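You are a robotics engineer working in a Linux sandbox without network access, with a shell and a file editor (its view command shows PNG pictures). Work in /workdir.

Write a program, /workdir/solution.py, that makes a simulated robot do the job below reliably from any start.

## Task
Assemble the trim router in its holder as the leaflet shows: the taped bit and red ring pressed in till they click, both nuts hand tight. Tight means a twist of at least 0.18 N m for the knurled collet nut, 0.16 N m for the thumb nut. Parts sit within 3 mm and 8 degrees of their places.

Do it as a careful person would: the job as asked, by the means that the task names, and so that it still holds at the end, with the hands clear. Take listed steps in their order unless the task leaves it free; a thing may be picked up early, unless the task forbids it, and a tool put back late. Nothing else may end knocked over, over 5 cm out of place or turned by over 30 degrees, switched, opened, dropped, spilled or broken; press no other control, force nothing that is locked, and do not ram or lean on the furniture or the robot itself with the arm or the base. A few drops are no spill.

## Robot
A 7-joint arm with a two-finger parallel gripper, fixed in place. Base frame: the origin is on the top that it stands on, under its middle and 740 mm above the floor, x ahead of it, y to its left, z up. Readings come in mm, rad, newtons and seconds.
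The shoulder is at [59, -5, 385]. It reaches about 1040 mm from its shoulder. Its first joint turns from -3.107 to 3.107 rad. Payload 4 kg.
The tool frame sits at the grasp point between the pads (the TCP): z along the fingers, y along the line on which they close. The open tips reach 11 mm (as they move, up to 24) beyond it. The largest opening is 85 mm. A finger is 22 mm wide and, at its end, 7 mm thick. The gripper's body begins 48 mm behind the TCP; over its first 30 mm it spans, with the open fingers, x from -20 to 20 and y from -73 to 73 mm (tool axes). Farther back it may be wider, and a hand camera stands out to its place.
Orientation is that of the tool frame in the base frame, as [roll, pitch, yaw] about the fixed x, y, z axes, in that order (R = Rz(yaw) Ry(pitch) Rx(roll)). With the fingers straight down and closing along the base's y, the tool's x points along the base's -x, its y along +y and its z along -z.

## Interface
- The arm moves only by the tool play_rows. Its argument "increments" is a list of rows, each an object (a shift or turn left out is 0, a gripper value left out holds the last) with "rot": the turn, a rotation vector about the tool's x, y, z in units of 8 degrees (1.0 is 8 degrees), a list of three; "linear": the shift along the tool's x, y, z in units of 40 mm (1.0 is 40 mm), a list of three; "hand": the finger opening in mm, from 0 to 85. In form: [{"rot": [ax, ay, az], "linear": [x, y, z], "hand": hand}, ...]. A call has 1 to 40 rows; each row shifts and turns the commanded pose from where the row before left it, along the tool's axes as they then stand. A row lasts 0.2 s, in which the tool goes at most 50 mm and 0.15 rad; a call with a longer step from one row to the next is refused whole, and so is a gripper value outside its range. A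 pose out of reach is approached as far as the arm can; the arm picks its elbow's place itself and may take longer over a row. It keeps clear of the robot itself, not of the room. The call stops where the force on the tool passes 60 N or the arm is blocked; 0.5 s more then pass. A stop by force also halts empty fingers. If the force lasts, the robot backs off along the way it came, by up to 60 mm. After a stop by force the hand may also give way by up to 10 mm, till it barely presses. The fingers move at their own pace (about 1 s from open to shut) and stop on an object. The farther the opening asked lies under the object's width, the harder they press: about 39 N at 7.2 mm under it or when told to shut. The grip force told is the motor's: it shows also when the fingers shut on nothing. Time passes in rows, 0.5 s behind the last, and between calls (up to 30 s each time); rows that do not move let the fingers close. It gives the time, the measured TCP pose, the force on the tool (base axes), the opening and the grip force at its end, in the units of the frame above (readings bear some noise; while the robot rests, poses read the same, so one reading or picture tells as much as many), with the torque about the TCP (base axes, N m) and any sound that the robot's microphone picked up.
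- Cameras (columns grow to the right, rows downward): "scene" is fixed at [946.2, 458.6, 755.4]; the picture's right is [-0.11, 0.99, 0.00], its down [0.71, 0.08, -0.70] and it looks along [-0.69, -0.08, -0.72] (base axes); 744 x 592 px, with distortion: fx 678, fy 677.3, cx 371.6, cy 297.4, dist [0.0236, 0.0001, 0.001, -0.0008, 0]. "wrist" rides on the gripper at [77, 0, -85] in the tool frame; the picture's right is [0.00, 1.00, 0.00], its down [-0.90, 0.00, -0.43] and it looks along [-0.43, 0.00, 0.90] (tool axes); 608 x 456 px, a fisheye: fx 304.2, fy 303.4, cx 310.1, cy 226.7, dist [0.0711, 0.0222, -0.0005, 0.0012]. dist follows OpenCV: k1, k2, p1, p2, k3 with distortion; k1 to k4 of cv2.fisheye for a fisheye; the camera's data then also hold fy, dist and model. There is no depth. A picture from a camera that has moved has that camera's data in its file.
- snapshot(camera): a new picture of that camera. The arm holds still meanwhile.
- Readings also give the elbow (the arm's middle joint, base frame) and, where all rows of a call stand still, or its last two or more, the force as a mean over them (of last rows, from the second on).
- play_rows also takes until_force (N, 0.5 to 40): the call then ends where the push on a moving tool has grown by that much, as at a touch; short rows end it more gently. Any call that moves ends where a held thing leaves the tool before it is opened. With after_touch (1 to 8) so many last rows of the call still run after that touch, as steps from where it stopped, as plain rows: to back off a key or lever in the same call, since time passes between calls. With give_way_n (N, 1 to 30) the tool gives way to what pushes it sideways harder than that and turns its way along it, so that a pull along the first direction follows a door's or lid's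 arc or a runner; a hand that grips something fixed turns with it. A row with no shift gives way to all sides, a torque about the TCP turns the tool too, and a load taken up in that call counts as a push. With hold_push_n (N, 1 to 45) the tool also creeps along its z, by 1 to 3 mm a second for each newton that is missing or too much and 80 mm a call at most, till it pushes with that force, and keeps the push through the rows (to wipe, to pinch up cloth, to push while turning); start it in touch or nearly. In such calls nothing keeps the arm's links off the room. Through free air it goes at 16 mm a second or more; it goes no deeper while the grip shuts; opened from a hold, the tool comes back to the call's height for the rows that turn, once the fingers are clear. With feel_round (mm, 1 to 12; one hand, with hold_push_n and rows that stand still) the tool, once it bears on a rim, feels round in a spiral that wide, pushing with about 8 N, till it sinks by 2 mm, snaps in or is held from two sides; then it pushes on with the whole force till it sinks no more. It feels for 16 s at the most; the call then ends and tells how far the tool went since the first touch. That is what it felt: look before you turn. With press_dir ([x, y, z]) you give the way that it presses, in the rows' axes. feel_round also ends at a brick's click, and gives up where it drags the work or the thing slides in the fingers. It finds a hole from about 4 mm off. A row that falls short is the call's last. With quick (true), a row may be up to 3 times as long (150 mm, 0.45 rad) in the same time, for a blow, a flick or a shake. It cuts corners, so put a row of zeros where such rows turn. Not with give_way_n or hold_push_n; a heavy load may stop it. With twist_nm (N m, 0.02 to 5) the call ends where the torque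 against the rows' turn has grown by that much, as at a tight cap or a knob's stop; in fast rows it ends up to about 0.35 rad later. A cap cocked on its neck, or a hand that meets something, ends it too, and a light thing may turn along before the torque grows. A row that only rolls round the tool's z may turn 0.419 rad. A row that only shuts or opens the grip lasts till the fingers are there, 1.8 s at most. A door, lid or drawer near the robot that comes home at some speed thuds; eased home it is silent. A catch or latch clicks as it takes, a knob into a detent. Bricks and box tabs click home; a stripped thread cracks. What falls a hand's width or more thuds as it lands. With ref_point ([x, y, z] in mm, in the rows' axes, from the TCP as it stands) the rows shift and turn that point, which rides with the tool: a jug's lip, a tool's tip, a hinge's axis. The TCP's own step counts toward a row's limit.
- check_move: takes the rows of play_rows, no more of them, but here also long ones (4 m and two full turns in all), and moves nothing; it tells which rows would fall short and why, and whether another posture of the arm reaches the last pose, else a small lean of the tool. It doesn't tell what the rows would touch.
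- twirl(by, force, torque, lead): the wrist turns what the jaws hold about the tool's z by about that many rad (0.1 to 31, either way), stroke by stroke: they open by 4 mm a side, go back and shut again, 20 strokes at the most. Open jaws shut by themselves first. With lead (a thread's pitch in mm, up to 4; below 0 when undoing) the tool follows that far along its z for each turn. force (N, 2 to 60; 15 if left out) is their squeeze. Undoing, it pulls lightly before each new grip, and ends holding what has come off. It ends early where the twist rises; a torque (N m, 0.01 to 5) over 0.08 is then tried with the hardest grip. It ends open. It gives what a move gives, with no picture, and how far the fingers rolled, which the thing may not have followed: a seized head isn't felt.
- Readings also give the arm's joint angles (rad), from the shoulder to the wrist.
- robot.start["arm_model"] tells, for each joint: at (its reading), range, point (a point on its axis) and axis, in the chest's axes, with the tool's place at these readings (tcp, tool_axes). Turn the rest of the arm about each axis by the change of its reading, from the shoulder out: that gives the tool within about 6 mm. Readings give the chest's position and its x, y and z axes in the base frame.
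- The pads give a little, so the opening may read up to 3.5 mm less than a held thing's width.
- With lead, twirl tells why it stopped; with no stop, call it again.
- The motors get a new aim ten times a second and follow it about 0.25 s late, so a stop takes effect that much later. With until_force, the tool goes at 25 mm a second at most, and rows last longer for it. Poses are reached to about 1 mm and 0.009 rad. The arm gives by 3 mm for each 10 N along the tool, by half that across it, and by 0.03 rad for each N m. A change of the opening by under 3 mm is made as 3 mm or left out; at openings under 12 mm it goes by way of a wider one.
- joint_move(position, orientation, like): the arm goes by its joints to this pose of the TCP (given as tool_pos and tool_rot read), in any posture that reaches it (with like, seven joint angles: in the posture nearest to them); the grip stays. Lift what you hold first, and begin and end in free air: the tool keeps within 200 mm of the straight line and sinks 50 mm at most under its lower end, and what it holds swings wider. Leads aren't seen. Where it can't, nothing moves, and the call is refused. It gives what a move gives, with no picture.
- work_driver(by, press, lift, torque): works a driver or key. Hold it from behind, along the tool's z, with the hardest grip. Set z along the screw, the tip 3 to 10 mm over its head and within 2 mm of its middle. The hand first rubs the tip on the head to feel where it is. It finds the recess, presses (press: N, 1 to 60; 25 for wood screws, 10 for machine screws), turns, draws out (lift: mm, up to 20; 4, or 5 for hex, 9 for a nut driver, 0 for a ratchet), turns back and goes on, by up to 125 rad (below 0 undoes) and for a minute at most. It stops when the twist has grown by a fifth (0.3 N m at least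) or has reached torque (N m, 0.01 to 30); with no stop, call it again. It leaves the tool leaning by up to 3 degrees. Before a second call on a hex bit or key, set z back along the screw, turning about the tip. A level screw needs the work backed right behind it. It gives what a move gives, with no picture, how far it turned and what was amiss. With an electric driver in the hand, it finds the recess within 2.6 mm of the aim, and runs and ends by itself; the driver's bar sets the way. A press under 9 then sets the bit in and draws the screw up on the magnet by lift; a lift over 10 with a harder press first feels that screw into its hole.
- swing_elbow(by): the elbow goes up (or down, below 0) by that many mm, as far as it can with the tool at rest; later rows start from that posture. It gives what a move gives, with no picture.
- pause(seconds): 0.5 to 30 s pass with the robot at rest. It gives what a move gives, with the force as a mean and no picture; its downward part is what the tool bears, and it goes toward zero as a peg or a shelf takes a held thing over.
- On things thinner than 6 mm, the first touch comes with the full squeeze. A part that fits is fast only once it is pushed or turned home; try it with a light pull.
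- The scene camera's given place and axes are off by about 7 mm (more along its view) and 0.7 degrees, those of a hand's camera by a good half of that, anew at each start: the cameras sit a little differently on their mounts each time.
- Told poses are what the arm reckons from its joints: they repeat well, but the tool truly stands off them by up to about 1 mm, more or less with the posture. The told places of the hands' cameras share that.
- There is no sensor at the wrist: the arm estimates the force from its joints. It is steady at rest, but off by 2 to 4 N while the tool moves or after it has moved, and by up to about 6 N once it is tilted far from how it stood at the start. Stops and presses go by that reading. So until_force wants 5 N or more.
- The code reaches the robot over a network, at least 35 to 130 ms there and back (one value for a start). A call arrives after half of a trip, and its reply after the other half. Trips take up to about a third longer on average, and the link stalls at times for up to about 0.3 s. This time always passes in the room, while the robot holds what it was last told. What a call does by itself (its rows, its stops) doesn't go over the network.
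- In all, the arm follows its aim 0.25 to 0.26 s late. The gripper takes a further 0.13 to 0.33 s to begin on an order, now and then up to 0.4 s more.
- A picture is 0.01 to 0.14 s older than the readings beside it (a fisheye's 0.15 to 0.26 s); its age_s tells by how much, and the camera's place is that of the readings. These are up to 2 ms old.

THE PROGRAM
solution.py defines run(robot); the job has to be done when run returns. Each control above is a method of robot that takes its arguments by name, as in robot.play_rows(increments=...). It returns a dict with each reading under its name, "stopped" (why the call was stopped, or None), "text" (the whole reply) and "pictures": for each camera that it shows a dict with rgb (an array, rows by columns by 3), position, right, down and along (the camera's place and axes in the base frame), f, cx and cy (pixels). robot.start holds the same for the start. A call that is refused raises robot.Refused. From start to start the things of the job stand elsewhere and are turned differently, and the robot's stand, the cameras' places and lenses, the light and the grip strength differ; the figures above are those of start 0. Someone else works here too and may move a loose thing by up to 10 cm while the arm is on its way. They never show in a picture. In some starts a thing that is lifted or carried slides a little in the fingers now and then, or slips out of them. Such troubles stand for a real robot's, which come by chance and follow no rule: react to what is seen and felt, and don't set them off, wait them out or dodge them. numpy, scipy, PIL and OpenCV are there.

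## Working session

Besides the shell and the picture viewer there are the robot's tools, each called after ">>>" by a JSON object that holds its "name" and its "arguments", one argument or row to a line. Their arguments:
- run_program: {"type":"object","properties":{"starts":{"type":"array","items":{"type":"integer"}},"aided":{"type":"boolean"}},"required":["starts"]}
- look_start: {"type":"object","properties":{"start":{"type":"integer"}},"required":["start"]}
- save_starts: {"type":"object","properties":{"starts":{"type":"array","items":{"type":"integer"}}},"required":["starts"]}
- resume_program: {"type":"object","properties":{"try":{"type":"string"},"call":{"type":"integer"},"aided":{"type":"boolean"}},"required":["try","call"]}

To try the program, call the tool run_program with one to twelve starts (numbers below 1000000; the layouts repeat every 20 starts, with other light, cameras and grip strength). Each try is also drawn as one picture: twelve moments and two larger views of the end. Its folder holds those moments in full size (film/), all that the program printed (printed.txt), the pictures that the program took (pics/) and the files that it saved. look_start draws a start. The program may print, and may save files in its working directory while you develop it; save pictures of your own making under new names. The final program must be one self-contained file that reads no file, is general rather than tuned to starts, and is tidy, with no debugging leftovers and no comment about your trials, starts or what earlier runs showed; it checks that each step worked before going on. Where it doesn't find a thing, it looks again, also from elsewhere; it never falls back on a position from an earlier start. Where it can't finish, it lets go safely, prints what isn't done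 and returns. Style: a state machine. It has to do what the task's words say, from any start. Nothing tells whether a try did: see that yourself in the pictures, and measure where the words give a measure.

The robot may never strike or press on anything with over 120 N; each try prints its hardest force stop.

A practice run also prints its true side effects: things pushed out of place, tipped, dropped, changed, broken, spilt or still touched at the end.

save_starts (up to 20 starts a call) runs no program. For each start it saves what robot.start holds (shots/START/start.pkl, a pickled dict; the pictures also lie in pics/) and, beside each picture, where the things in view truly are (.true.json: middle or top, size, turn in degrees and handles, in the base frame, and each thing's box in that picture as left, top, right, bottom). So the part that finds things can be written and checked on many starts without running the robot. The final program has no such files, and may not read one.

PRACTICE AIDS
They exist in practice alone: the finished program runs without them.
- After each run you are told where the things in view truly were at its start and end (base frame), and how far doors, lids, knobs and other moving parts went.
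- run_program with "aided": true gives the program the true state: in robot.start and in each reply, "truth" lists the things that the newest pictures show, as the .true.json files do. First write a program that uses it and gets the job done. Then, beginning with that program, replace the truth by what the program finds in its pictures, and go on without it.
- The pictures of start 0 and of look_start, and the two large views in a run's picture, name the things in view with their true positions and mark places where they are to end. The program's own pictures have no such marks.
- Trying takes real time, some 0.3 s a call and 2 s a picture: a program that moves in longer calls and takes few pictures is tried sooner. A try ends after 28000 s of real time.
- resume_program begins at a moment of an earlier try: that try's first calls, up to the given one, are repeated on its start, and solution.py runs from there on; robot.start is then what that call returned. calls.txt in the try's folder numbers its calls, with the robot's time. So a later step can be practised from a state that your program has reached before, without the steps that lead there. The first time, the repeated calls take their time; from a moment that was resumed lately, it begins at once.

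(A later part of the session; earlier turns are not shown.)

```bash
cd /workdir; cat src/b_seeing.py
```

```text
# ----------------------------------------------------------------------- seeing

# Colours against the table's, as log(red / green), log(green / blue) and log brightness,
# each with its spread.
PAINTS = {
    "table": ((0, 0, -0.1), (0.028, 0.036, 0.3)),
    "blue": ((-0.27, -0.26, -0.9), (0.1, 0.1, 0.5)),
    "wood": ((0.16, 0.17, -0.5), (0.04, 0.06, 0.45)),
    "brass": ((0.14, 0.5, -0.4), (0.06, 0.19, 0.5)),
    "orange": ((0.37, 0.38, -0.4), (0.09, 0.16, 0.45)),
    "red": ((0.55, 0.02, -0.5), (0.2, 0.1, 0.5)),
    "black": ((-0.04, -0.09, -1.05), (0.05, 0.08, 0.32)),
    "steel": ((-0.06, -0.115, -0.2), (0.035, 0.045, 0.33)),
}


class Shot:
    """One picture with its camera. `mount` corrects the camera's told pose."""

    def __init__(self, picture, mount=np.eye(4), hand=None):
        self.picture, self.hand = picture, hand
        self.told = np.eye(4)
        axes = np.column_stack([picture["right"], picture["down"], picture["along"]])
        self.told[:3, :3] = Rotation.from_matrix(axes).as_matrix()
        self.told[:3, 3] = picture["position"]
        self.camera = self.told @ mount
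        self.focal = np.array([picture["f"], picture.get("fy", picture["f"])])
        self.centre = np.array([picture["cx"], picture["cy"]])
        self.lens = np.array(picture.get("dist", np.zeros(5)), float)
        self.fisheye = picture.get("model") == "fisheye"
        self.rgb = cv2.GaussianBlur(picture["rgb"].astype(np.float32), (0, 0), 0.6)
        self.size = np.array(self.rgb.shape[1::-1])

    @property
    def eye(self):
        return self.camera[:3, 3]

    def project(self, points, camera=None):
        camera = self.camera if camera is None else camera
        seen = (points - camera[:3, 3]) @ camera[:3, :3]
        side, k = norm(seen[..., :2]) + 1e-9, self.lens
        if self.fisheye:
            angle = np.arctan2(side, seen[..., 2])
            bent = angle * np.polyval([k[3], k[2], k[1], k[0], 1], angle ** 2)
        else:
            slope = side / np.maximum(seen[..., 2], 1e-3)
            bent = slope * np.polyval([k[4], k[1], k[0], 1], slope ** 2)
        return seen[..., :2] * (bent / side)[..., None] * self.focal + self.centre

    def rays(self, pixels):
        flat = (np.asarray(pixels, float) - self.centre) / self.focal
        bent, k = norm(flat) + 1e-9, self.lens
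        terms = [k[3], k[2], k[1], k[0], 1] if self.fisheye else [k[4], k[1], k[0], 1]
        straight = bent
        for _ in range(8):
            straight = bent / np.polyval(terms, straight ** 2)
        angle = straight if self.fisheye else np.arctan(straight)
        seen = np.concatenate([flat * (np.sin(angle) / bent)[..., None],
                               np.cos(angle)[..., None]], axis=-1)
        return seen @ self.camera[:3, :3].T

    def point_at(self, pixels, height):
        """Where the rays of these pixels meet a level plane."""
        rays = self.rays(pixels)
        return self.eye + rays * (height - self.eye[2]) / np.minimum(rays[..., 2:], -0.05)

    def inside(self, pixels, margin=3):
        return ((pixels > margin) & (pixels < self.size - 1 - margin)).all(axis=-1)

    def pixel_size(self, point):
        return norm(point - self.eye) / self.focal[0]

    def shows(self, points, bodies):
        """Which points lie in the picture and are hidden neither by a body nor by the hand."""
        pixels = self.project(points)
        free = self.inside(pixels)
        if self.hand is not None:
            free &= sample(self.hand_outline, pixels) < 0.5
        lengths = norm(self.eye - points)
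        ways = (self.eye - points) / lengths[:, None]
        for body in bodies:
            radius = body.shape.radius
            along = np.clip(((body.middle - points) * ways).sum(axis=1), 0, lengths)
            test = free & (norm(points + ways * along[:, None] - body.middle) < radius)
            if test.any():
                first = max(0.0, along[test].min() - radius) + 2
                last = min(along[test].max() + radius, lengths[test].min())
                steps = np.r_[0.5, 1.1, np.arange(first, last, 1.2 + radius / 40)]
                trail = points[test, None] + ways[test, None] * steps[:, None]
                free[test] = body.distance(trail).min(axis=1) > -0.12
        return free

    def hand_outline(self):
        mask = np.zeros(self.size[::-1], np.uint8)
        for solid in self.hand.shape.solids[:1] + self.hand.shape.solids[5:]:
            pixels = self.project(placed(self.hand.pose, solid.skin(12)))
            cv2.fillConvexPoly(mask, cv2.convexHull(pixels.round().astype(np.int32)), 1)
        return cv2.dilate(mask, np.ones((3, 3), np.uint8)).astype(np.float32)

    def paints(self):
        """For each paint, how likely it is at each pixel."""
        red, green, blue = np.moveaxis(np.log(cv2.GaussianBlur(self.rgb, (0, 0), 0.7) + 8), 2, 0)
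        tones = np.dstack([red - green, green - blue, (red + green + blue) / 3])
        tones -= np.median(tones[::4, ::4], axis=(0, 1))
        for _ in range(2):
            plain = ((np.abs(tones) < (0.05, 0.07, 0.5)).all(axis=2)[..., None]).astype(np.float32)
            tones -= cv2.blur(tones * plain, (121, 121)) / (cv2.blur(plain, (121, 121)) + 0.02)[..., None]
        odds = np.array([(1 + (((tones - np.float32(mean)) / np.float32(spread)) ** 2).sum(axis=2) / 6) ** -5
                         for mean, spread in PAINTS.values()])
        return dict(zip(PAINTS, odds / (odds.sum(axis=0) + 0.003)))

    def edge_maps(self):
        """For each of eight directions, how clearly an edge crosses it at each pixel."""
        dx, dy = (cv2.Sobel(self.rgb, cv2.CV_32F, i, 1 - i, scale=0.125) for i in (1, 0))
        xx, xy, yy = (dx * dx).sum(axis=2), (dx * dy).sum(axis=2), (dy * dy).sum(axis=2)
        slopes = [np.sqrt(np.abs(xx * c * c + 2 * xy * c * s + yy * s * s), dtype=np.float32)
                  for c, s in ((np.cos(a), np.sin(a)) for a in np.arange(8) * np.pi / 8)]
        clear = [np.maximum(slopes[i] - 1.3 * slopes[i - 4] - 0.7, 0) for i in range(8)]
        return np.array([cv2.GaussianBlur(c / (c + 4), (0, 0), 0.7) for c in clear])


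def sample(image, pixels):
    flat = np.asarray(pixels, np.float32).reshape(-1, 1, 2)
    rows = [cv2.remap(image, flat[i:i + 30000], None, cv2.INTER_LINEAR,
                      borderMode=cv2.BORDER_REPLICATE) for i in range(0, len(flat), 30000)]
    return np.concatenate(rows).reshape(np.shape(pixels)[:-1] + image.shape[2:])


class Outline:
    """The edges of a body that one picture should show, and where it does show them."""

    def __init__(self, shot, body, others=(), spacing=3.0):
        self.shot, self.body = shot, body
        points, ways = body.shape.edges(placed(inverse(body.pose), shot.eye),
                                        spacing * shot.pixel_size(body.middle))
        world = placed(body.pose, points)
        shown = shot.shows(world, [body, *others]) & (world[:, 2] > -1)
        self.points, self.ways = points[shown], ways[shown]

    def trace(self):
        """The edge points in the picture, with the directions across them."""
        pixels = self.shot.project(placed(self.body.pose, self.points))
        along = self.shot.project(placed(self.body.pose, self.points + 0.1 * self.ways)) - pixels
        along /= norm(along)[:, None] + 1e-9
        return pixels, np.c_[-along[:, 1], along[:, 0]]

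    def snap(self, reach):
        """Looks across each edge point, up to `reach` pixels, for the nearest clear edge."""
        pixels, self.across = self.trace()
        if not len(pixels):
            self.found, self.weight, self.offset = pixels, np.zeros(0), np.zeros(0)
            return
        steps = np.arange(-reach - 1, reach + 1.01, 0.25)
        line = pixels[:, None] + self.across[:, None] * steps[:, None]
        along = (self.across[:, ::-1] * [1, -1])[:, None]
        profile = sum(sample(self.shot.rgb, line + along * side) for side in (-1, 0, 1)) / 3
        slope = cv2.GaussianBlur(norm(profile[:, 4:] - profile[:, :-4]), (5, 1), 1)
        before, here, after = slope[:, :-2], slope[:, 1:-1], slope[:, 2:]
        steps = steps[3:-3]
        peaks = here * (here >= before) * (here > after)
        best = np.arange(len(pixels)), np.argmax(peaks * np.exp(-(steps / reach) ** 2), axis=1)
        bend = np.minimum(before[best] - 2 * here[best] + after[best], -1e-6)
        self.offset = steps[best[1]] + np.clip((before - after)[best] / (2 * bend), -1, 1) / 4
        self.found = pixels + self.across * self.offset[:, None]
        self.weight = np.clip((peaks[best] - 2.5) / 12, 0, 1)

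    def misses(self, pose, camera):
        """How far, in pixels, the edges found lie from those of the body at this pose."""
        pixels = self.shot.project(placed(pose, self.points), camera)
        return ((pixels - self.found) * self.across).sum(axis=1)

    def agreement(self):
        return np.sqrt(self.weight) * np.exp(-(self.offset / 0.9) ** 4)


def solve(misses, weights, spread, start, scale):
    """Robust least squares over small corrections, each with the spread that it may have."""
    free = np.flatnonzero(spread)
    change = start.copy()
    for _ in range(4):
        error = misses(change)
        nudges = np.eye(len(spread))[free] * 1e-4
        slopes = np.array([(misses(change + nudge) - error) / 1e-4 for nudge in nudges])
        trust = weights / (1 + (error / scale) ** 2) ** 2
        prior = 1 / spread[free] ** 2
        change[free] -= np.linalg.solve((slopes * trust) @ slopes.T + np.diag(prior),
                                        (slopes * trust) @ error + prior * change[free])
    return change


def fit(body, shots, spread, others=(), axes=np.eye(4), reaches=(4, 2.5, 1.5, 1.5)):
    """The body moved so that its edges lie on those in the pictures.

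    `spread` tells how far it may shift along and turn about the three `axes`.
    """
    pivot = frame(body.middle, turn_of(axes))
    local = inverse(pivot) @ body.pose
    spread, change = np.array(spread, float), np.zeros(6)
    fitted = Body(body.shape, body.pose)

    def moved(by):
        return pivot @ frame(by[:3], by[3:]) @ local

    def misses(by):
        return np.concatenate([o.misses(moved(by), o.shot.camera) for o in outlines])

    for i, reach in enumerate(reaches):
        if i % 2 == 0:
            outlines = [Outline(shot, fitted, others) for shot in shots]
        for outline in outlines:
            outline.snap(reach)
        weights = np.concatenate([outline.weight for outline in outlines])
        change = solve(misses, weights, spread, change, reach / 2)
        fitted.pose = moved(change)
    for outline in outlines:
        outline.snap(1.5)
    agreement = np.concatenate([outline.agreement() for outline in outlines])
    fitted.match = agreement.sum() / max(len(agreement), 20 * len(shots))
    return fitted


def best_shift(outline, reach):
    """The shift in the picture, up to `reach` pixels, that lays most of an outline on edges."""
    pixels, across = outline.trace()
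    if len(pixels) < 10:
        return 0.0, np.zeros(2)
    steps = np.arange(-reach, reach + 1)
    bins = np.round(np.arctan2(across[:, 1], across[:, 0]) / (np.pi / 8)).astype(int) % 8
    columns, rows = (np.clip(pixels[:, i, None].round().astype(int) + steps, 0,
                             outline.shot.size[i] - 1) for i in (0, 1))
    score = outline.shot.edge_maps[bins[:, None, None], rows[:, :, None], columns[:, None, :]]
    score = score.mean(axis=0)
    row, column = np.unravel_index(score.argmax(), score.shape)
    return score[row, column], steps[[column, row]]


def search(shape, poses, shot, reach, spread, others=(), keep=3):
    """Tries a shape at these poses, each shifted level by up to `reach` mm; the best fit."""
    tried = []
    for pose in poses:
        body = Body(shape, pose)
        pixels = int(min(45, reach / shot.pixel_size(body.middle)) + 1)
        score, shift = best_shift(Outline(shot, body, others, spacing=5), pixels)
        middle = shot.point_at(shot.project(body.middle) + shift, body.middle[2])
        tried.append((score, Body(shape, frame(middle - body.middle) @ pose)))
    tried.sort(key=lambda entry: -entry[0])
    return max((fit(body, [shot], spread, others) for _, body in tried[:keep]),
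               key=lambda body: body.match)


def calibrate(shots, holder, motor):
    """Finds the hand camera's true mount from views all round the motor.

    Corrects the shots and the two bodies in place and returns the mount.
    """
    bodies, loose = [holder, motor], (12, 12, 12, 0.02, 0.02, 0.03)
    outlines = []
    for shot, (i, body) in itertools.product(shots, enumerate(bodies)):
        others = [bodies[1 - i]] if body is holder else []
        outline = Outline(shot, search(body.shape, [body.pose], shot, 14, loose, others), others)
        outline.snap(1.5)
        outline.weight *= outline.body.match > 0.4
        outline.body = body
        outlines.append(outline)
    starts = {body: body.pose for body in bodies}

    def poses(by):
        together = frame((by[6], by[7], 0), Z * by[8])
        return {holder: starts[holder] @ together,
                motor: starts[motor] @ together @ frame((by[9], by[10], 0), Z * by[11])}

    def misses(by):
        mount, now = frame(by[:3], by[3:6]), poses(by)
        return np.concatenate([o.misses(now[o.body], o.shot.told @ mount) for o in outlines])

    spread = np.array([5, 5, 8, 0.01, 0.01, 0.01, 20, 20, 0.1, 0.5, 0.5, 0.01])
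    change = np.zeros(12)
    for scale in (20, 3, 1, 0.75, 0.75):
        change = solve(misses, np.concatenate([o.weight for o in outlines]), spread, change, scale)
        mount = frame(change[:3], change[3:6])
        for shot in shots:
            shot.camera = shot.told @ mount
        for body, pose in poses(change).items():
            body.pose = pose
        if scale < 5:
            outlines = [Outline(shot, body, [motor] if body is holder else [])
                        for shot in shots for body in bodies]
            for outline in outlines:
                outline.snap(1 + scale / 1.5)
    for body in bodies:
        body.match = np.concatenate([o.agreement() for o in outlines if o.body is body]).mean()
    return mount


def paint_share(body, shots, others=()):
    """How much of what the pictures show of the body's coat has its colour."""
    skin = body.shape.coat.skin
    points = placed(body.pose, skin[::1 + len(skin) // 150])
    seen = []
    for shot in shots:
        pixels = shot.project(points[shot.shows(points, [body, *others])])
        if len(pixels):
            seen.append(sample(shot.paints[body.shape.paint], pixels))
    return np.concatenate(seen).mean() if seen else 0.0


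def stencil(coat, cell):
    """A filter that answers to a body's footprint and against its surroundings."""
    count = int((coat.shape.radius + 14) / cell)
    steps = cell * np.arange(-count, count + 1)
    space = np.stack(np.meshgrid(steps, steps, steps), axis=-1) + coat.middle
    inner = (coat.distance(space).min(axis=2) < 0.7).astype(np.uint8)
    hull = cv2.fillConvexPoly(inner.copy(), cv2.convexHull(cv2.findNonZero(inner)), 1)
    away = cv2.distanceTransform(1 - hull, cv2.DIST_L2, 3) * cell
    outer = (away > 4) & (away < 13)
    return (inner / inner.sum() - 0.8 * outer / outer.sum()).astype(np.float32)


def guesses(shape, attitude, shots, centre, reach, cell=2.5):
    """Places where the colours speak for a shape in this attitude: (score, likely poses)."""
    coat = Body(shape.coat, attitude)
    attitude = frame(-coat.middle * (1, 1, 0)) @ attitude
    level = placed(attitude, shape.face)[2]
    steps = np.arange(-reach, reach, cell)
    grid = np.dstack(np.meshgrid(centre[0] + steps, centre[1] + steps, level))
    shaded = shape is BASE and tilt_of(attitude) > 1
    votes, views = 0.0, 0.3
    for shot in shots:
        pixels, odds = shot.project(grid), shot.paints[shape.paint] + shaded * shot.paints["black"]
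        weight = shot.inside(pixels) * (1 - sample(shot.hand_outline, pixels))
        votes, views = votes + weight * sample(odds, pixels), views + weight
    evidence, mask = (votes / views).astype(np.float32), stencil(coat, cell)
    same_all_round = np.sin(tilt_of(attitude)) < 0.1 and isinstance(shape.solids[0], Round)
    count = 1 if same_all_round else int(1.5 * norm(placed(attitude, shape.skin)[:, :2]).max())
    yaws = np.arange(count) * 2 * np.pi / count
    spins = (cv2.getRotationMatrix2D([len(mask) // 2] * 2, -yaw / DEGREE, 1) for yaw in yaws)
    scores = np.array([cv2.filter2D(evidence, -1, cv2.warpAffine(mask, spin, mask.shape))
                       for spin in spins])
    best = scores.max(axis=0)
    for _ in range(6):
        row, column = np.unravel_index(best.argmax(), best.shape)
        here, at = scores[:, row, column], grid[row, column] * (1, 1, 0)
        if best[row, column] > 0.06:
            yield here.max(), [frame(at, Z * yaw) @ attitude for yaw in yaws[here > 0.7 * here.max()]]
        best[norm(grid - grid[row, column]) < shape.coat.radius] = 0


def inside(body, others):
    return any(np.mean(other.distance(body.skin) < -2) > 0.25 for other in others)


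def borne(body, others, slack):
    """Whether a body lies on or at a thing that its colour tells it from."""
    bearers = [other for other in others if other.shape.paint not in (None, body.shape.paint)]
    return body.gap(bearers, floor=-30) < slack


def sightings(shape, attitudes, shots, centre, reach, others):
    """What looks like a shape within `reach` mm of a place, by its colour and then by its edges.

    Returns bodies with their merits, the best first.
    """
    found = []
    likely = [guess for pose in attitudes for guess in guesses(shape, pose, shots, centre, reach)]
    for score, poses in sorted(likely, key=lambda guess: -guess[0]):
        if len(found) > 20 or any(merit > 1.5 * score for merit, _ in found):
            break
        guess, coat = Body(shape, poses[0]), Body(shape.coat, poses[0])
        near = [other for other in others
                if norm(other.middle - coat.middle) < other.shape.radius + 200]
        if inside(coat, near) or (len(attitudes) > 1 and guess.bottom > 1 and not borne(guess, near, 9)):
            continue
        views = [shot for shot in shots if shot.shows(coat.skin[::7], near).mean() > 0.6]
        views = sorted(views, key=lambda shot: shot.pixel_size(coat.middle))[:5]
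        spread = (4, 4, 2 * (guess.bottom > 16.5), 0, 0, 0.1 * (len(poses) > 1))
        for shot in views[:2]:
            body = fit(search(shape, poses, shot, 6, spread, near), views, spread, near)
            found.append((np.sqrt(body.match * score), body))
    return sorted(found, key=lambda entry: -entry[0])


def detect(shape, attitude, shots, centre, reach, others):
    """A shape found in a known attitude within `reach` mm of a place, or None."""
    found = sightings(shape, [attitude], shots, centre, reach, others)
    return found[0][1] if found and found[0][0] > 0.38 else None


def traces(shape, shots, centre, reach, others):
    """Where a shape may have come to rest, in any attitude and on any of the others."""
    attitudes = [raised(pose, level) for pose in shape.attitudes for level in range(0, 200, 17)]
    return [body for merit, body in sightings(shape, attitudes, shots, centre, reach, others)
            if merit > 0.2]


def leaning(body, shots, others):
    """Fits of a body that is roughly in its place, but may lean any way."""
    shape, pivot = body.shape, placed(body.pose, body.shape.face)
    leans = [placed(turned(Z, 2 * np.pi * i / count), 0.035 * count * X)
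             for count in (5, 10, 15, 20) for i in range(count)]
    spins = (0, 0.15, -0.15, 3, -3, np.pi) if isinstance(shape.solids[0], Slab) else (0,)
    poses = [frame(pivot, lean) @ turned(Z, spin) @ frame(-pivot) @ body.pose
             for lean in leans for spin in spins]
    poses = [raised(pose, max(0, -Body(shape, pose).bottom)) for pose in poses]
    zoom = np.clip(shape.radius / shots[0].pixel_size(pivot) / 60, 0.6, 2)
    loose = (8, 8, 12, 0.2, 0.2, 0.15)
    return [fit(search(shape, poses, shot, 4 + shape.radius / 4, loose, others, keep=6), shots, loose,
                others, reaches=(8 * zoom, 6 * zoom, 4 * zoom, 3, 2, 1.5)) for shot in shots]


def settle(shape, shots, place, others):
    """A shape found in close views as it came to rest, perhaps leaning on another; or None."""
    others = [other for other in others if norm(other.middle - place) < other.shape.radius + 200]
    found = traces(shape, shots, place, 30 + shape.radius / 2, others)
    starts = {round(tilt_of(body.pose)): body for body in reversed(found)}.values()
    for body in [body for start in starts for body in leaning(start, shots, others)]:
        if not body.askew:
            body = body.levelled().grounded() if body.bottom < 7 else body.levelled()
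            body = fit(body, shots, (2, 2, 2 * (body.bottom > 1), 0, 0, 0.05), others)
        if body.bottom > -3 and (borne(body, others, 4) or body.bottom < 1 and not body.askew):
            found.append(body)
    found = [body for body in found if paint_share(body, shots, others) > 0.12]
    best = max(found, key=lambda body: body.match - 0.12 * body.askew, default=None)
    return best if best and best.match > 0.36 + 0.06 * best.askew else None


def landmarks(shots):
    """Points in space that show the same detail in two pictures."""
    sift, seen, points = cv2.SIFT_create(contrastThreshold=0.02), [], []
    for shot in shots:
        grey = cv2.normalize(shot.rgb.mean(axis=2), None, 0, 255, cv2.NORM_MINMAX, cv2.CV_8U)
        keys, looks = sift.detectAndCompute(grey, (shot.hand_outline < 0.5).astype(np.uint8))
        if len(keys) > 2:
            seen.append((shot.eye, shot.rays([key.pt for key in keys]), looks))
    for (eye, rays, looks), (eye2, rays2, looks2) in itertools.combinations(seen, 2):
        for best, second in cv2.BFMatcher().knnMatch(looks, looks2, k=2):
            ray, ray2 = rays[best.queryIdx], rays2[best.trainIdx]
            if best.distance < 0.8 * second.distance and ray @ ray2 < np.cos(0.12):
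                lengths = np.linalg.lstsq(np.c_[ray, -ray2], eye2 - eye, rcond=None)[0]
                here, there = eye + ray * lengths[0], eye2 + ray2 * lengths[1]
                if lengths.min() > 60 and norm(here - there) < 2.5:
                    points.append((here + there) / 2)
    return np.reshape(points, (-1, 3))


def find_leaflet(shots, centre):
    """The leaflet, as the leaning plane that holds most of the details seen round the centre."""
    points = landmarks(shots)
    points = points[(points[:, 2] > 20) & (points[:, 2] < 270) & (norm((points - centre)[:, :2]) > 80)]
    most, leaflet = 25, None
    for yaw in np.arange(360) * DEGREE if len(points) else ():
        along, back, up = placed(turned(Z, -yaw), points - centre).T
        foot = back - LEAFLET_SLOPE * up
        on_plane = np.abs(foot[:, None] - foot[::5]) < 4
        on_plane = on_plane[:, on_plane.sum(axis=0).argmax()]
        on_plane &= np.abs(along - np.median(along[on_plane])) < 210
        if on_plane.sum() > most:
            # Of its two ends, the one nearer to the centre was seen well.
            middle = max(np.percentile(along[on_plane], (3, 97)) + (194, -194), key=abs)
            most = on_plane.sum()
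            leaflet = frame(centre, Z * yaw) @ frame((middle, foot[on_plane].mean(), 0))
    return None if leaflet is None else Body(LEAFLET, leaflet)


def find_holder(shots):
    """The holder, found under the motor's blue housing, or None."""
    best, holder = 1.0, None
    for shot in shots:
        red, _, blue = np.moveaxis(shot.rgb / np.median(shot.rgb, axis=(0, 1)), 2, 0)
        mask = ((blue - red) / (blue + red + 0.1) > 0.3).astype(np.uint8)
        mask = cv2.morphologyEx(mask, cv2.MORPH_CLOSE, np.ones((5, 5), np.uint8))
        _, _, sizes, middles = cv2.connectedComponentsWithStats(mask)
        for size, middle in zip(sizes[1:, cv2.CC_STAT_AREA], middles[1:]):
            at = shot.point_at(middle, 65)
            if 150 < size * shot.pixel_size(at) ** 2 < 9000 and norm(at[:2]) < 900:
                poses = [frame(at * (1, 1, 0), Z * yaw) for yaw in np.arange(9) * np.pi / 18]
                body = search(HOLDER, poses, shot, 35, (30, 30, 0, 0, 0, 0.2), [Body(MOTOR, poses[0])])
                score = body.match + search(MOTOR, [body.pose], shot, 8, (10, 10, 0, 0, 0, 0)).match
                if score > best:
                    best, holder = score, body
    return holder


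def turned_to_slit(collar, shots):
    """The collar turned so that its slit lies where its rim shows least colour."""
    yaws = np.arange(180) * np.pi / 90
    rim = placed(collar.pose, np.c_[27.5 * np.sin(yaws), -27.5 * np.cos(yaws), 0 * yaws + 12])
    colour = sum(sample(shot.paints[collar.shape.paint], shot.project(rim)) for shot in shots)
    smooth = sum(np.roll(colour, shift) for shift in range(-3, 4))
    return Body(collar.shape, collar.pose @ turned(Z, yaws[smooth.argmin()]), collar.match)
```

```bash
cd /workdir; cat src/c_arm.py
```

```text
# -------------------------------------------------------------------------- arm

SHOULDER = np.array([60.0, 0.0, 385.0])
UPPER_ARM, FOREARM, HAND = 421.0, 314.5, 309.5
FULL_REACH = 722.0
HEADROOM = 118.0
CAMERA = (77, 0, -85)


class Setback(Exception):
    """Something did not go as planned."""
    weight = 1


class Impasse(Setback):
    """A long search was in vain; it is not tried as often as other things."""
    weight = 5


class NoWay(Setback):
    """The hand did not set out, as it would not get there."""


def tool_pose(at, heading, lean=(0, 0, 0)):
    """The tool pointing down with its camera toward `heading`, then leant by a rotation vector."""
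    return frame(at, lean) @ turned(Z, heading) @ turned(X, np.pi)


def bearing(point):
    return np.arctan2(point[1] - SHOULDER[1], point[0] - SHOULDER[0])


def stance_of(pose):
    """A tool pose as the wrist's bearing, radius and height, the lean about x and y, and the roll."""
    wrist = placed(pose, -HAND * Z)
    axis = np.cross(-Z, pose[:3, 2])
    lean = axis * np.arctan2(norm(axis), -pose[2, 2]) / max(norm(axis), 1e-9)
    roll = wrapped(yaw_of(frame(turn=-lean) @ pose) - bearing(wrist))
    return np.array([bearing(wrist), norm((wrist - SHOULDER)[:2]), wrist[2], *lean[:2], roll])


def pose_of(stance):
    azimuth, radius, height, *lean, roll = stance
    wrist = (SHOULDER[0] + radius * np.cos(azimuth), SHOULDER[1] + radius * np.sin(azimuth), height)
    return tool_pose(wrist, azimuth + roll, (*lean, 0)) @ frame(HAND * Z)


def reachable(pose, least_bend=-1.85):
    """Whether the arm, with its elbow up, takes this tool pose well inside its joint ranges.

    The wrist's bend counts positive toward the shoulder.
    """
    wrist = placed(pose, -HAND * Z) - SHOULDER
    reach = norm(wrist)
    if not 249 < reach <= FULL_REACH or norm(wrist[:2]) < 170:
        return False
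    side = np.cross(Z, wrist) / norm(wrist[:2])
    rise = np.arccos((UPPER_ARM ** 2 + reach ** 2 - FOREARM ** 2) / (2 * UPPER_ARM * reach))
    forearm = (wrist - placed(turned(side, -rise), wrist * UPPER_ARM / reach)) / FOREARM
    hinge = np.cross(forearm, pose[:3, 2])
    sign = np.copysign(1, hinge @ side)
    bend = sign * np.arctan2(norm(hinge), forearm @ pose[:3, 2])
    return (least_bend < bend < 1.85 and abs(stance_of(pose)[5]) < 2.8
            and -sign * hinge @ pose[:3, 1] > np.cos(2.8) * norm(hinge))


def line(start, goal, step=45.0, turn=0.13):
    """Poses in even steps on the straight way from `start` to `goal`."""
    shift, swing = goal[:3, 3] - start[:3, 3], turn_of(inverse(start) @ goal)
    count = int(max(norm(shift) / step, norm(swing) / turn)) + 1
    return [frame(shift * share) @ start @ frame(turn=swing * share)
            for share in np.arange(1, count + 1) / count]


def sweep(start, goal):
    """Poses on the way from one stance to another, drawn in where the arm is too short."""
    change = goal - start
    length = (norm(change[:3] * (max(start[1], goal[1]), 1, 1)) + HAND * norm(change[3:5])) / 40
    count = int(max(length, (abs(change[0] + change[5]) + norm(change[3:5])) / 0.13)) + 1
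    stances = start + np.outer(np.arange(1, count + 1) / count, change)
    longest = np.sqrt(np.maximum((FULL_REACH + 2) ** 2 - (stances[:, 2] - SHOULDER[2]) ** 2, 0))
    stances[:, 1] = np.minimum(stances[:, 1], longest)
    return [pose_of(stance) for stance in [*stances, stances[-1]]]


class Arm:
    """Moves the tool and knows what it holds.

    `load` is a body in the tool frame, or None; `open_side` is a bearing with free air above it.
    """

    def __init__(self, robot):
        self.robot, self.mount, self.load, self.clicks = robot, np.eye(4), None, 0
        self.note(robot.start)
        self.open_side = bearing(self.pose[:3, 3])

    def note(self, reply):
        self.reply = reply
        self.pose = frame(reply["tool_pos"],
                          Rotation.from_euler("xyz", reply["tool_rot"]).as_rotvec())
        self.aim = self.pose
        self.width, self.joints = reply["gripper_width"], reply["joint angles"]
        self.force = np.array(reply.get("mean force", reply["ft_force"]))
        self.clicks += any(sound in str(reply.get("heard")) for sound in ("snap", "click"))
        return reply["stopped"]

    def grips(self, width):
        return self.reply["finger_force"] > 8 and abs(self.width - width) < 3.5

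    def hand(self, pose=None, width=None):
        return Body(hand_shape(round(self.width if width is None else width)),
                    self.pose if pose is None else pose)

    def held(self, pose=None):
        return Body(self.load.shape, (self.pose if pose is None else pose) @ self.load.pose)

    def gap(self, pose, obstacles, floor=0):
        """How much room the hand and its load have at this pose."""
        bodies = [self.hand(pose)] + ([self.held(pose)] if self.load else [])
        return min(body.gap(obstacles, floor) for body in bodies)

    def clear(self, poses, obstacles, room, floor=0):
        return all(self.gap(pose, obstacles, floor) > room
                   for ends in itertools.pairwise(poses) for pose in line(*ends, 22))

    def play(self, poses, **options):
        """Goes through these poses, a row each. Returns why it was stopped, or None.

        Rows count from the commanded pose, round which the readings scatter; `aim` follows it.
        """
        steps = [inverse(a) @ b for a, b in itertools.pairwise([self.aim, *poses])]
        rows = [{"linear": (step[:3, 3].round(4) / 40).tolist(),
                 "rot": (turn_of(step).round(7) / (8 * DEGREE)).tolist()} for step in steps]
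        for first in range(0, len(rows), 40):
            stopped = self.note(self.robot.play_rows(increments=rows[first:first + 40], **options))
            if stopped:
                return stopped
        miss = inverse(poses[-1]) @ self.pose
        if norm(miss[:3, 3]) < 1.6 and norm(turn_of(miss)) < 0.015:
            self.aim = poses[-1] @ frame(0.3 * miss[:3, 3], 0.3 * turn_of(miss))
        return None

    def follow(self, poses):
        """Goes through free air and comes to rest."""
        stopped = self.play(poses + poses[-1:])
        miss = inverse(poses[-1]) @ self.pose
        if stopped or (self.load and self.reply["finger_force"] < 3):
            raise Setback(f"the move ended early ({stopped or 'the grip went slack'})")
        if norm(miss[:3, 3]) > 10 or norm(turn_of(miss)) > 0.08:
            raise Setback("the arm fell short")

    def go(self, goal, step=45.0):
        self.follow(line(self.aim, goal, step))

    def rise(self, level):
        """Goes straight up till the hand and its load are above this level."""
        bottom = (self.held() if self.load else self.hand()).bottom
        if bottom < level:
            self.go(raised(self.aim, level - bottom), 30)

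    def stance(self):
        """The present stance, with the roll counted on as the last joint counts it."""
        stance = stance_of(self.pose)
        if abs(stance[5]) > 2.5 and abs(self.joints[6]) > 1.5:
            stance[5] = self.joints[6] + wrapped(stance[5] - self.joints[6])
        return stance

    def way_to(self, goal, obstacles):
        """The lowest way to the goal that keeps well clear of the obstacles."""
        start, end = self.stance(), stance_of(goal)
        rooms = np.array([self.gap(pose, obstacles) - 2.5 for pose in (self.pose, goal)])
        floor = HEADROOM if norm((goal - self.pose)[:2, 3]) > 130 and not self.load else 0
        heights = [0, *np.arange(min(start[2], end[2]) + 15, 760, 15 if self.load else 30)]
        for margin, height in itertools.product((16, 8, 3), heights):
            room = np.minimum(rooms, margin)
            above = [np.r_[s[:2], max(s[2], height), s[3:]] for s in (start, end)]
            up, over, down = (sweep(*ends) for ends in itertools.pairwise([start, *above, end]))
            if (self.clear([up[-1], *over], obstacles, margin if height else min(room), floor)
                    and self.clear([self.pose, *up], obstacles, room[0])
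                    and self.clear([over[-1], *down], obstacles, room[1])):
                return up + over + down
        raise NoWay("there is no clear way")

    def skim(self, goal, obstacles):
        """Carries the load low over the table toward a high goal, as far as that way is free."""
        start, end = self.stance(), stance_of(goal)
        room = min(self.gap(self.pose, obstacles) - 2.5, 12)
        for share, lift in itertools.product(np.arange(0.8, 0.15, -0.1), (0, 12)):
            up = start + (0, 0, lift, 0, 0, 0)
            near = np.r_[up[:2] + share * (end - start)[:2], up[2:5], end[5]]
            way, above = sweep(up, near), pose_of(np.r_[near[:2], end[2], near[3:]])
            if (self.clear([way[-1], above], obstacles, 19) and all(map(reachable, way))
                    and self.clear([self.pose, pose_of(up), *way], obstacles, room)):
                return self.follow([pose_of(up), *way])
        return None

    def travel(self, goal, obstacles):
        """Goes to the goal through free air, after mending the arm's posture if need be."""
        side = np.cross(Z, placed(self.pose, -HAND * Z) - SHOULDER)
        if abs((self.reply["elbow"] - SHOULDER) @ side) > 140 * norm(side):
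            self.note(self.robot.swing_elbow(by=200))
        if abs(self.joints[4]) > np.pi / 2 or abs(self.joints[6]) > 3:
            self.unflip_wrist(obstacles)
        self.follow(self.way_to(goal, obstacles))

    def unflip_wrist(self, obstacles):
        """Turns the wrist the right way round again, high above the bench."""
        if abs(self.joints[6]) > 2.4:
            self.play(line(self.aim, self.aim @ turned(Z, np.copysign(1, self.joints[6]))))
        stance = np.r_[self.open_side, 480, 690, 0, 0, stance_of(self.pose)[5]]
        self.play(self.way_to(pose_of(stance), obstacles))
        for roll in (0, 0.5, -0.5, 1, -1, 1.5, -1.5, 2, -2):
            pose = pose_of(np.r_[stance[:5], roll])
            with contextlib.suppress(self.robot.Refused):
                return self.note(self.robot.joint_move(
                    position=pose[:3, 3].tolist(),
                    orientation=Rotation.from_matrix(pose[:3, :3]).as_euler("xyz").tolist(),
                    like=[float(self.open_side), 0.42, 0, 1.39, 0, 1.33, roll]))
        return None

    def feel(self, goal, force=6.0, step=4.0):
        """Goes slowly toward the goal and tells whether it touched something on the way."""
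        stopped = self.play(line(self.aim, goal, step) + [goal], until_force=force)
        if self.load and self.reply["finger_force"] < 3:
            raise Setback("the part slipped out of the fingers")
        return bool(stopped)

    def push(self, depth):
        """Sets the commanded pose deeper along the tool; the arm's give turns that into force."""
        aim = self.aim @ frame(Z * depth)
        stopped = self.note(self.robot.play_rows(increments=[{"linear": [0, 0, depth / 40]}, {}]))
        if not stopped:
            self.aim = aim

    def set_hand(self, width):
        if abs(width - self.width) > 1:
            aim = self.aim
            self.note(self.robot.play_rows(increments=[{"hand": float(np.clip(width, 0, 85))}]))
            self.aim = aim

    def shot(self):
        picture = self.robot.snapshot(camera="wrist")["pictures"]["wrist"]
        return Shot(picture, self.mount, self.hand())
```

```bash
cd /workdir; cat src/d_parts.py
```

```text
# ------------------------------------------------------------------------ parts

@dataclass(eq=False)
class Part:
    """A part to be fitted.

    It belongs at `seat` in the frame of its `mate`. Counted from there, it first meets the mate
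    at the height `entry` and has gone in far enough to be let go at the height `inside`.
    The pads take it across `width` at `pinch`, and their tips go `bite` mm lower; when it lies
    on its side, they take it at its round `waist`.
    `sides` is the number of turns in which it fits, 0 for a round part.
    A part that clicks is pressed with the fingers `press` mm apart; a nut is tight at `twist`.
    """
    name: str
    shape: Shape
    mate: str
    seat: tuple
    entry: float
    inside: float
    width: float
    pinch: tuple
    bite: float
    sides: int = 0
    grips: tuple = tuple(np.arange(24) * np.pi / 12)
    waist: tuple = None
    lies: bool = False
    press: float = None
    twist: float = None


LENGTHWISE, CROSSWISE = (0, np.pi), (np.pi / 2, -np.pi / 2)
STEPS = (
    Part("collet", COLLET, "motor", (0, 0, 144), 18, 9, 11.5, (0, 0, 19), 4.5, waist=(0, 0, 14)),
    Part("collet nut", COLLET_NUT, "motor", (0, 0, 152), 15, 6.5, 25.6, (0, 0, 10), 7.5,
         waist=(0, 0, 12), twist=0.18),
    Part("bit", BIT, "motor", (0, 0, 144), 26.5, 15, 13.6, (0, 0, 35), 5.5,
         waist=(0, 0, 35), lies=True, press=0),
    Part("collar", COLLAR, "motor", (0, 0, 81.2), 56, 41, 59.1, (0, 0, 11), 3, 1),
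    Part("base", BASE, "motor", (15.2, 0, 95), 42, 2.5, 58, (-8, 0, 83), 6, 1, LENGTHWISE,
         waist=(-15.2, 0, 22)),
    Part("sole plate", PLATE, "base", (0, 0, 86), 32, 2.5, 58, (0, 0, 3), 2, 1, LENGTHWISE),
    Part("ring", RING, "sole plate", (-15.1, 0, 0), 6, 7.5, 31, (0, 0, 3), 2.1, press=18),
    Part("fence", FENCE, "base", (38, 0, 92), 26, 2.5, 24, (0, 0, 7), 5, 2, CROSSWISE),
    Part("thumb nut", THUMB_NUT, "fence", (0, 0, 14), 12, 8.5, 27, (0, 0, 10), 7.5,
         waist=(0, 0, 12), twist=0.16),
)

# The loose things, the easiest to tell first, with the heights at which they are laid out.
LOOSE = {
    "base": (BASE, 0), "collar": (COLLAR, 0), "sole plate": (PLATE, 16), "ring": (RING, 16),
    "block": (BLOCK, 0), "fence": (FENCE, 0), "thumb nut": (THUMB_NUT, 0),
    "collet nut": (COLLET_NUT, 0), "bit": (BIT, 0), "collet": (COLLET, 0),
}


def upright(body):
    return tilt_of(body.pose) < 5 * DEGREE


def on_side(body):
    return np.sin(tilt_of(body.pose)) > 0.9


def seats(part, mate):
    """The poses in which the part is assembled."""
    count = part.sides or 24
    return [mate.pose @ frame(part.seat, Z * 2 * np.pi * i / count) for i in range(count)]


# --------------------------------------------------------------------- planning

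# Ways to take a part: the tool's lean and its skew to the part, in degrees, and its shift aside.
STRAIGHT = [(0, 0, 0)]
SLANTED = [(45, 0, 5), (-38, 0, -5)]
TURNING = list(itertools.product((54, -36), [0], (0, 4, -4, 7.5, -7.5)))
AWKWARD = list(itertools.product((0, 8, -8, 14, -14, 20, -20, 26, -26, 34, -34, 45, -38),
                                 (0, 15, -15, 30, -30), (0, 4, -4, 7.5, -7.5)))
LEAST_HOLD = 3.6


@dataclass
class Plan:
    """How a part is to be moved from `start`: to its seat if `final`, else to a better place.

    `approach` and `grasp` are the tool in the part's frame before and after the fingers shut.
    A plan without a grasp is to shove the part along the table.
    """
    start: np.ndarray
    approach: np.ndarray
    grasp: np.ndarray
    opening: float
    room: float
    goal: np.ndarray = None
    final: bool = False


def grasp_at(point, heading, lean, aside, width):
    """The tool leant about its closing axis, with the end of its pads at this point."""
    return tool_pose(point, heading) @ turned(Y, lean) @ frame((aside, 0, -tip_reach(width)))


def bites(part, body, ways):
    """The ways that get hold of the part, the best first, each with the place for the pads' end."""
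    point, found = placed(body.pose, part.waist if on_side(body) else part.pinch), []
    for lean, skew, aside in ways:
        rise = np.sin(lean * DEGREE)
        depth = min(part.bite if upright(body) and not lean else 8,
                    point[2] - body.bottom - 0.9 - 11 * abs(rise) + aside * rise)
        hold = depth + (2.2 if on_side(body) else body.top - point[2])
        if hold > LEAST_HOLD:
            cost = abs(lean) + 1.5 * abs(skew) + 1.2 * abs(aside) - 5 * min(hold, 6)
            found.append((cost, lean * DEGREE, skew * DEGREE, aside, point - depth * Z))
    return [way[1:] for way in sorted(found, key=lambda way: way[0])]


def room_for(tool, width, obstacles, rise=60):
    """The hand's room on the way down to a tool pose; below zero if it can't get there."""
    hand = hand_shape(round(width))
    if not (reachable(tool) and reachable(raised(tool, rise))) or Body(hand, tool).bottom < 0.3:
        return -1.0
    return min(Body(hand, raised(tool, height)).gap(obstacles, floor=-30)
               for height in np.linspace(2, rise, 4))


def pick_ups(part, body, obstacles, ways):
    """Plans, still without a goal, that get the fingers round the part as it stands or lies."""
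    level = body.levelled()
    obstacles = [other for other in obstacles if other.top > body.bottom + 2.5]
    if not on_side(level):
        headings = yaw_of(level.pose) + np.array(part.grips)
    elif part.waist:
        headings = np.arctan2(level.pose[1, 2], level.pose[0, 2]) + np.array(LENGTHWISE)
    else:
        return
    for lean, skew, aside, point in bites(part, level, ways):
        span = part.width / np.cos(skew) + 30 * np.tan(abs(skew))
        if span > 78 or (skew and len(headings) > 2):
            continue
        plans = []
        for heading in headings:
            grasp, approach = (inverse(level.pose) @ grasp_at(point, way, lean, aside, part.width)
                               for way in (heading, heading + skew))
            for opening in (min(span + 14, 85), span + 7):
                room = room_for(body.pose @ approach, opening, obstacles)
                if room > 1.5 and room_for(body.pose @ approach, opening, [body]) > 1:
                    plans.append(Plan(body.pose, approach, grasp, opening, room))
                    break
        yield from sorted(plans, key=lambda plan: -min(plan.room, 12))


def plan_seating(part, body, mate, obstacles):
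    """The best plan that takes the part straight to its seat, or None."""
    if body.askew or not (upright(body) or part.lies):
        return None
    options = []
    for plan in pick_ups(part, body, obstacles, STRAIGHT if upright(body) else SLANTED):
        first = stance_of(body.pose @ plan.approach)
        for goal in seats(part, mate) if plan.grasp[2, 2] < 0 else ():
            tool = goal @ plan.grasp
            if reachable(tool) and reachable(raised(tool, part.entry + 40)):
                last = stance_of(tool)
                cost = (0.5 * abs(first[5]) + abs(last[5]) + 0.3 * abs(first[5] - last[5])
                        + abs(last[1] - 480) / 100 - min(plan.room, 15) / 4
                        + 3 * abs(plan.grasp[0, 0]) * (part.shape is COLLAR))
                options.append((cost, replace(plan, goal=goal, final=True)))
    axis = mate.pose[:2, 3]
    around = [other for other in obstacles if norm(other.pose[:2, 3] - axis) > 60]
    for _, plan in sorted(options, key=lambda option: option[0]):
        if room_for(plan.goal @ plan.grasp, plan.opening, around, part.entry + 40) > 10:
            return plan
    return None


def quarter_turns(part, body, obstacles):
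    """Ways to turn a toppled part a quarter toward upright: a pick-up and the part so turned."""
    level = body.levelled()
    for plan in pick_ups(part, body, obstacles, TURNING):
        for hinge in np.outer((1, -1), (level.pose @ plan.grasp)[:3, 1]):
            goal = level.spun(hinge * np.pi / 2).levelled().grounded()
            tool = goal.pose @ plan.grasp
            if (tilt_of(goal.pose) < tilt_of(level.pose) - 1 and tool[2, 2] < -0.5
                    and Body(hand_shape(round(part.width)), tool).bottom > 0.5):
                yield plan, goal


def plan_set_down(part, level, plan, mate, obstacles, spots):
    """The plan completed by a spot from which the work on the part can go on, or None.

    `level` is the part as it is to lie, apart from its place and yaw.
    """
    attitude = frame(-level.middle * (1, 1, 0)) @ level.grounded().pose
    spots = sorted(spots, key=lambda spot: norm((spot - level.middle)[:2])
                   + 2 * abs(norm((spot - SHOULDER)[:2]) - 500))
    free = (spot for spot in spots
            if min(other.distance(spot + 5 * Z) for other in obstacles) > part.shape.radius + 22)
    for spot in itertools.islice(free, 0, 60, 3):
        goals = [frame(spot, Z * yaw) @ attitude for yaw in np.arange(12) * np.pi / 6]
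        for goal in sorted(goals, key=lambda goal: abs(stance_of(goal @ plan.grasp)[5])):
            there = Body(part.shape, goal)
            if room_for(goal @ plan.grasp, plan.opening, obstacles) < 10:
                continue
            if mate is None:
                onward = [replace(plan, room=np.inf)]
            elif upright(there) or part.lies:
                onward = [plan_seating(part, there, mate, obstacles)]
            else:
                onward = (turn for turn, _ in quarter_turns(part, there, obstacles))
            if any(step and step.room > 10 for step in onward):
                return replace(plan, goal=goal, final=False)
    return None


def shovers(body, heading, level):
    """Tool poses with the shut fingers just behind the body, their tips at this level."""
    way, skin = placed(turned(Z, heading), X), body.skin
    met = skin[np.abs(skin[:, 2] - level - 6) < 9]
    middle = (met.min(axis=0) + met.max(axis=0)) / 2
    aside = np.cross(Z, way) * min(np.ptp(met @ np.cross(Z, way)) / 4, 6)
    leans = [placed(turned(Z, i * np.pi / 4), X * lean * DEGREE)
             for lean, count in ((0, 1), (14, 8), (28, 8)) for i in range(count)]
    turns = sorted(range(24), key=lambda turn: min(turn % 6, -turn % 6))
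    for lean, turn, side in itertools.product(leans, turns, (0, 1, -1)):
        tool = tool_pose((0, 0, 0), heading + turn * np.pi / 12, lean)
        hand = Body(hand_shape(0), tool)
        tips = hand.skin[hand.skin[:, 2] < hand.bottom + 15]
        at = middle + side * aside - (tips.min(axis=0) + tips.max(axis=0)) / 2
        at += way * ((met @ way).min() - ((tips + at) @ way).max() - 3)
        yield frame(np.r_[at[:2], level - hand.bottom]) @ tool


def plan_shove(part, body, obstacles, spots):
    """A plan to shove the part along the table to where the fingers get round it, or None.

    A part that leans or stands on edge is shoved at its top, so that it falls flat.
    """
    falls = body.askew or (on_side(body) and not part.waist)
    flat = body.levelled(None if part.waist else 0).grounded()
    tight = min(body.gap(obstacles, -30) - 1, 3)
    for length, heading in itertools.product((25, 45, 75, 110), np.arange(24) * np.pi / 12):
        shifts = [frame(placed(turned(Z, heading), far * X)) for far in np.linspace(0, length, 6)]
        end = Body(part.shape, shifts[-1] @ flat.pose)
        if (any(Body(part.shape, shift @ body.pose).gap(obstacles, -30) < tight for shift in shifts)
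                or norm((spots - end.middle)[:, :2]).min() > 40 or end.gap(obstacles, -30) < tight
                or all(plan.room < 6 for plan in pick_ups(part, end, obstacles, AWKWARD[:75:15]))):
            continue
        for tool in shovers(body, heading, body.top - 4 if falls else body.bottom + 1.5):
            if (all(room_for(shift @ tool, 0, obstacles) > 2 for shift in shifts)
                    and room_for(tool, 0, [body]) > 1):
                return Plan(body.pose, inverse(body.pose) @ tool, None, 0, 0, shifts[-1] @ body.pose)
    return None


def plan_move(part, body, mate, obstacles, spots):
    """A plan for the part's next move: to its seat if it can be, else to a better place."""
    level = body.levelled()
    toppled = not (upright(level) or part.lies)
    moves = itertools.chain(
        itertools.islice(quarter_turns(part, body, obstacles), 8 * toppled),
        ((first, level) for first in itertools.islice(pick_ups(part, body, obstacles, AWKWARD), 12)))
    set_downs = (plan_set_down(part, goal, first, mate, obstacles, spots) for first, goal in moves)
    plan = (plan_seating(part, body, mate, obstacles) or next(filter(None, set_downs), None)
            or plan_shove(part, body, obstacles, spots))
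    if plan is None:
        raise Impasse("the fingers can't get at it")
    return plan
```

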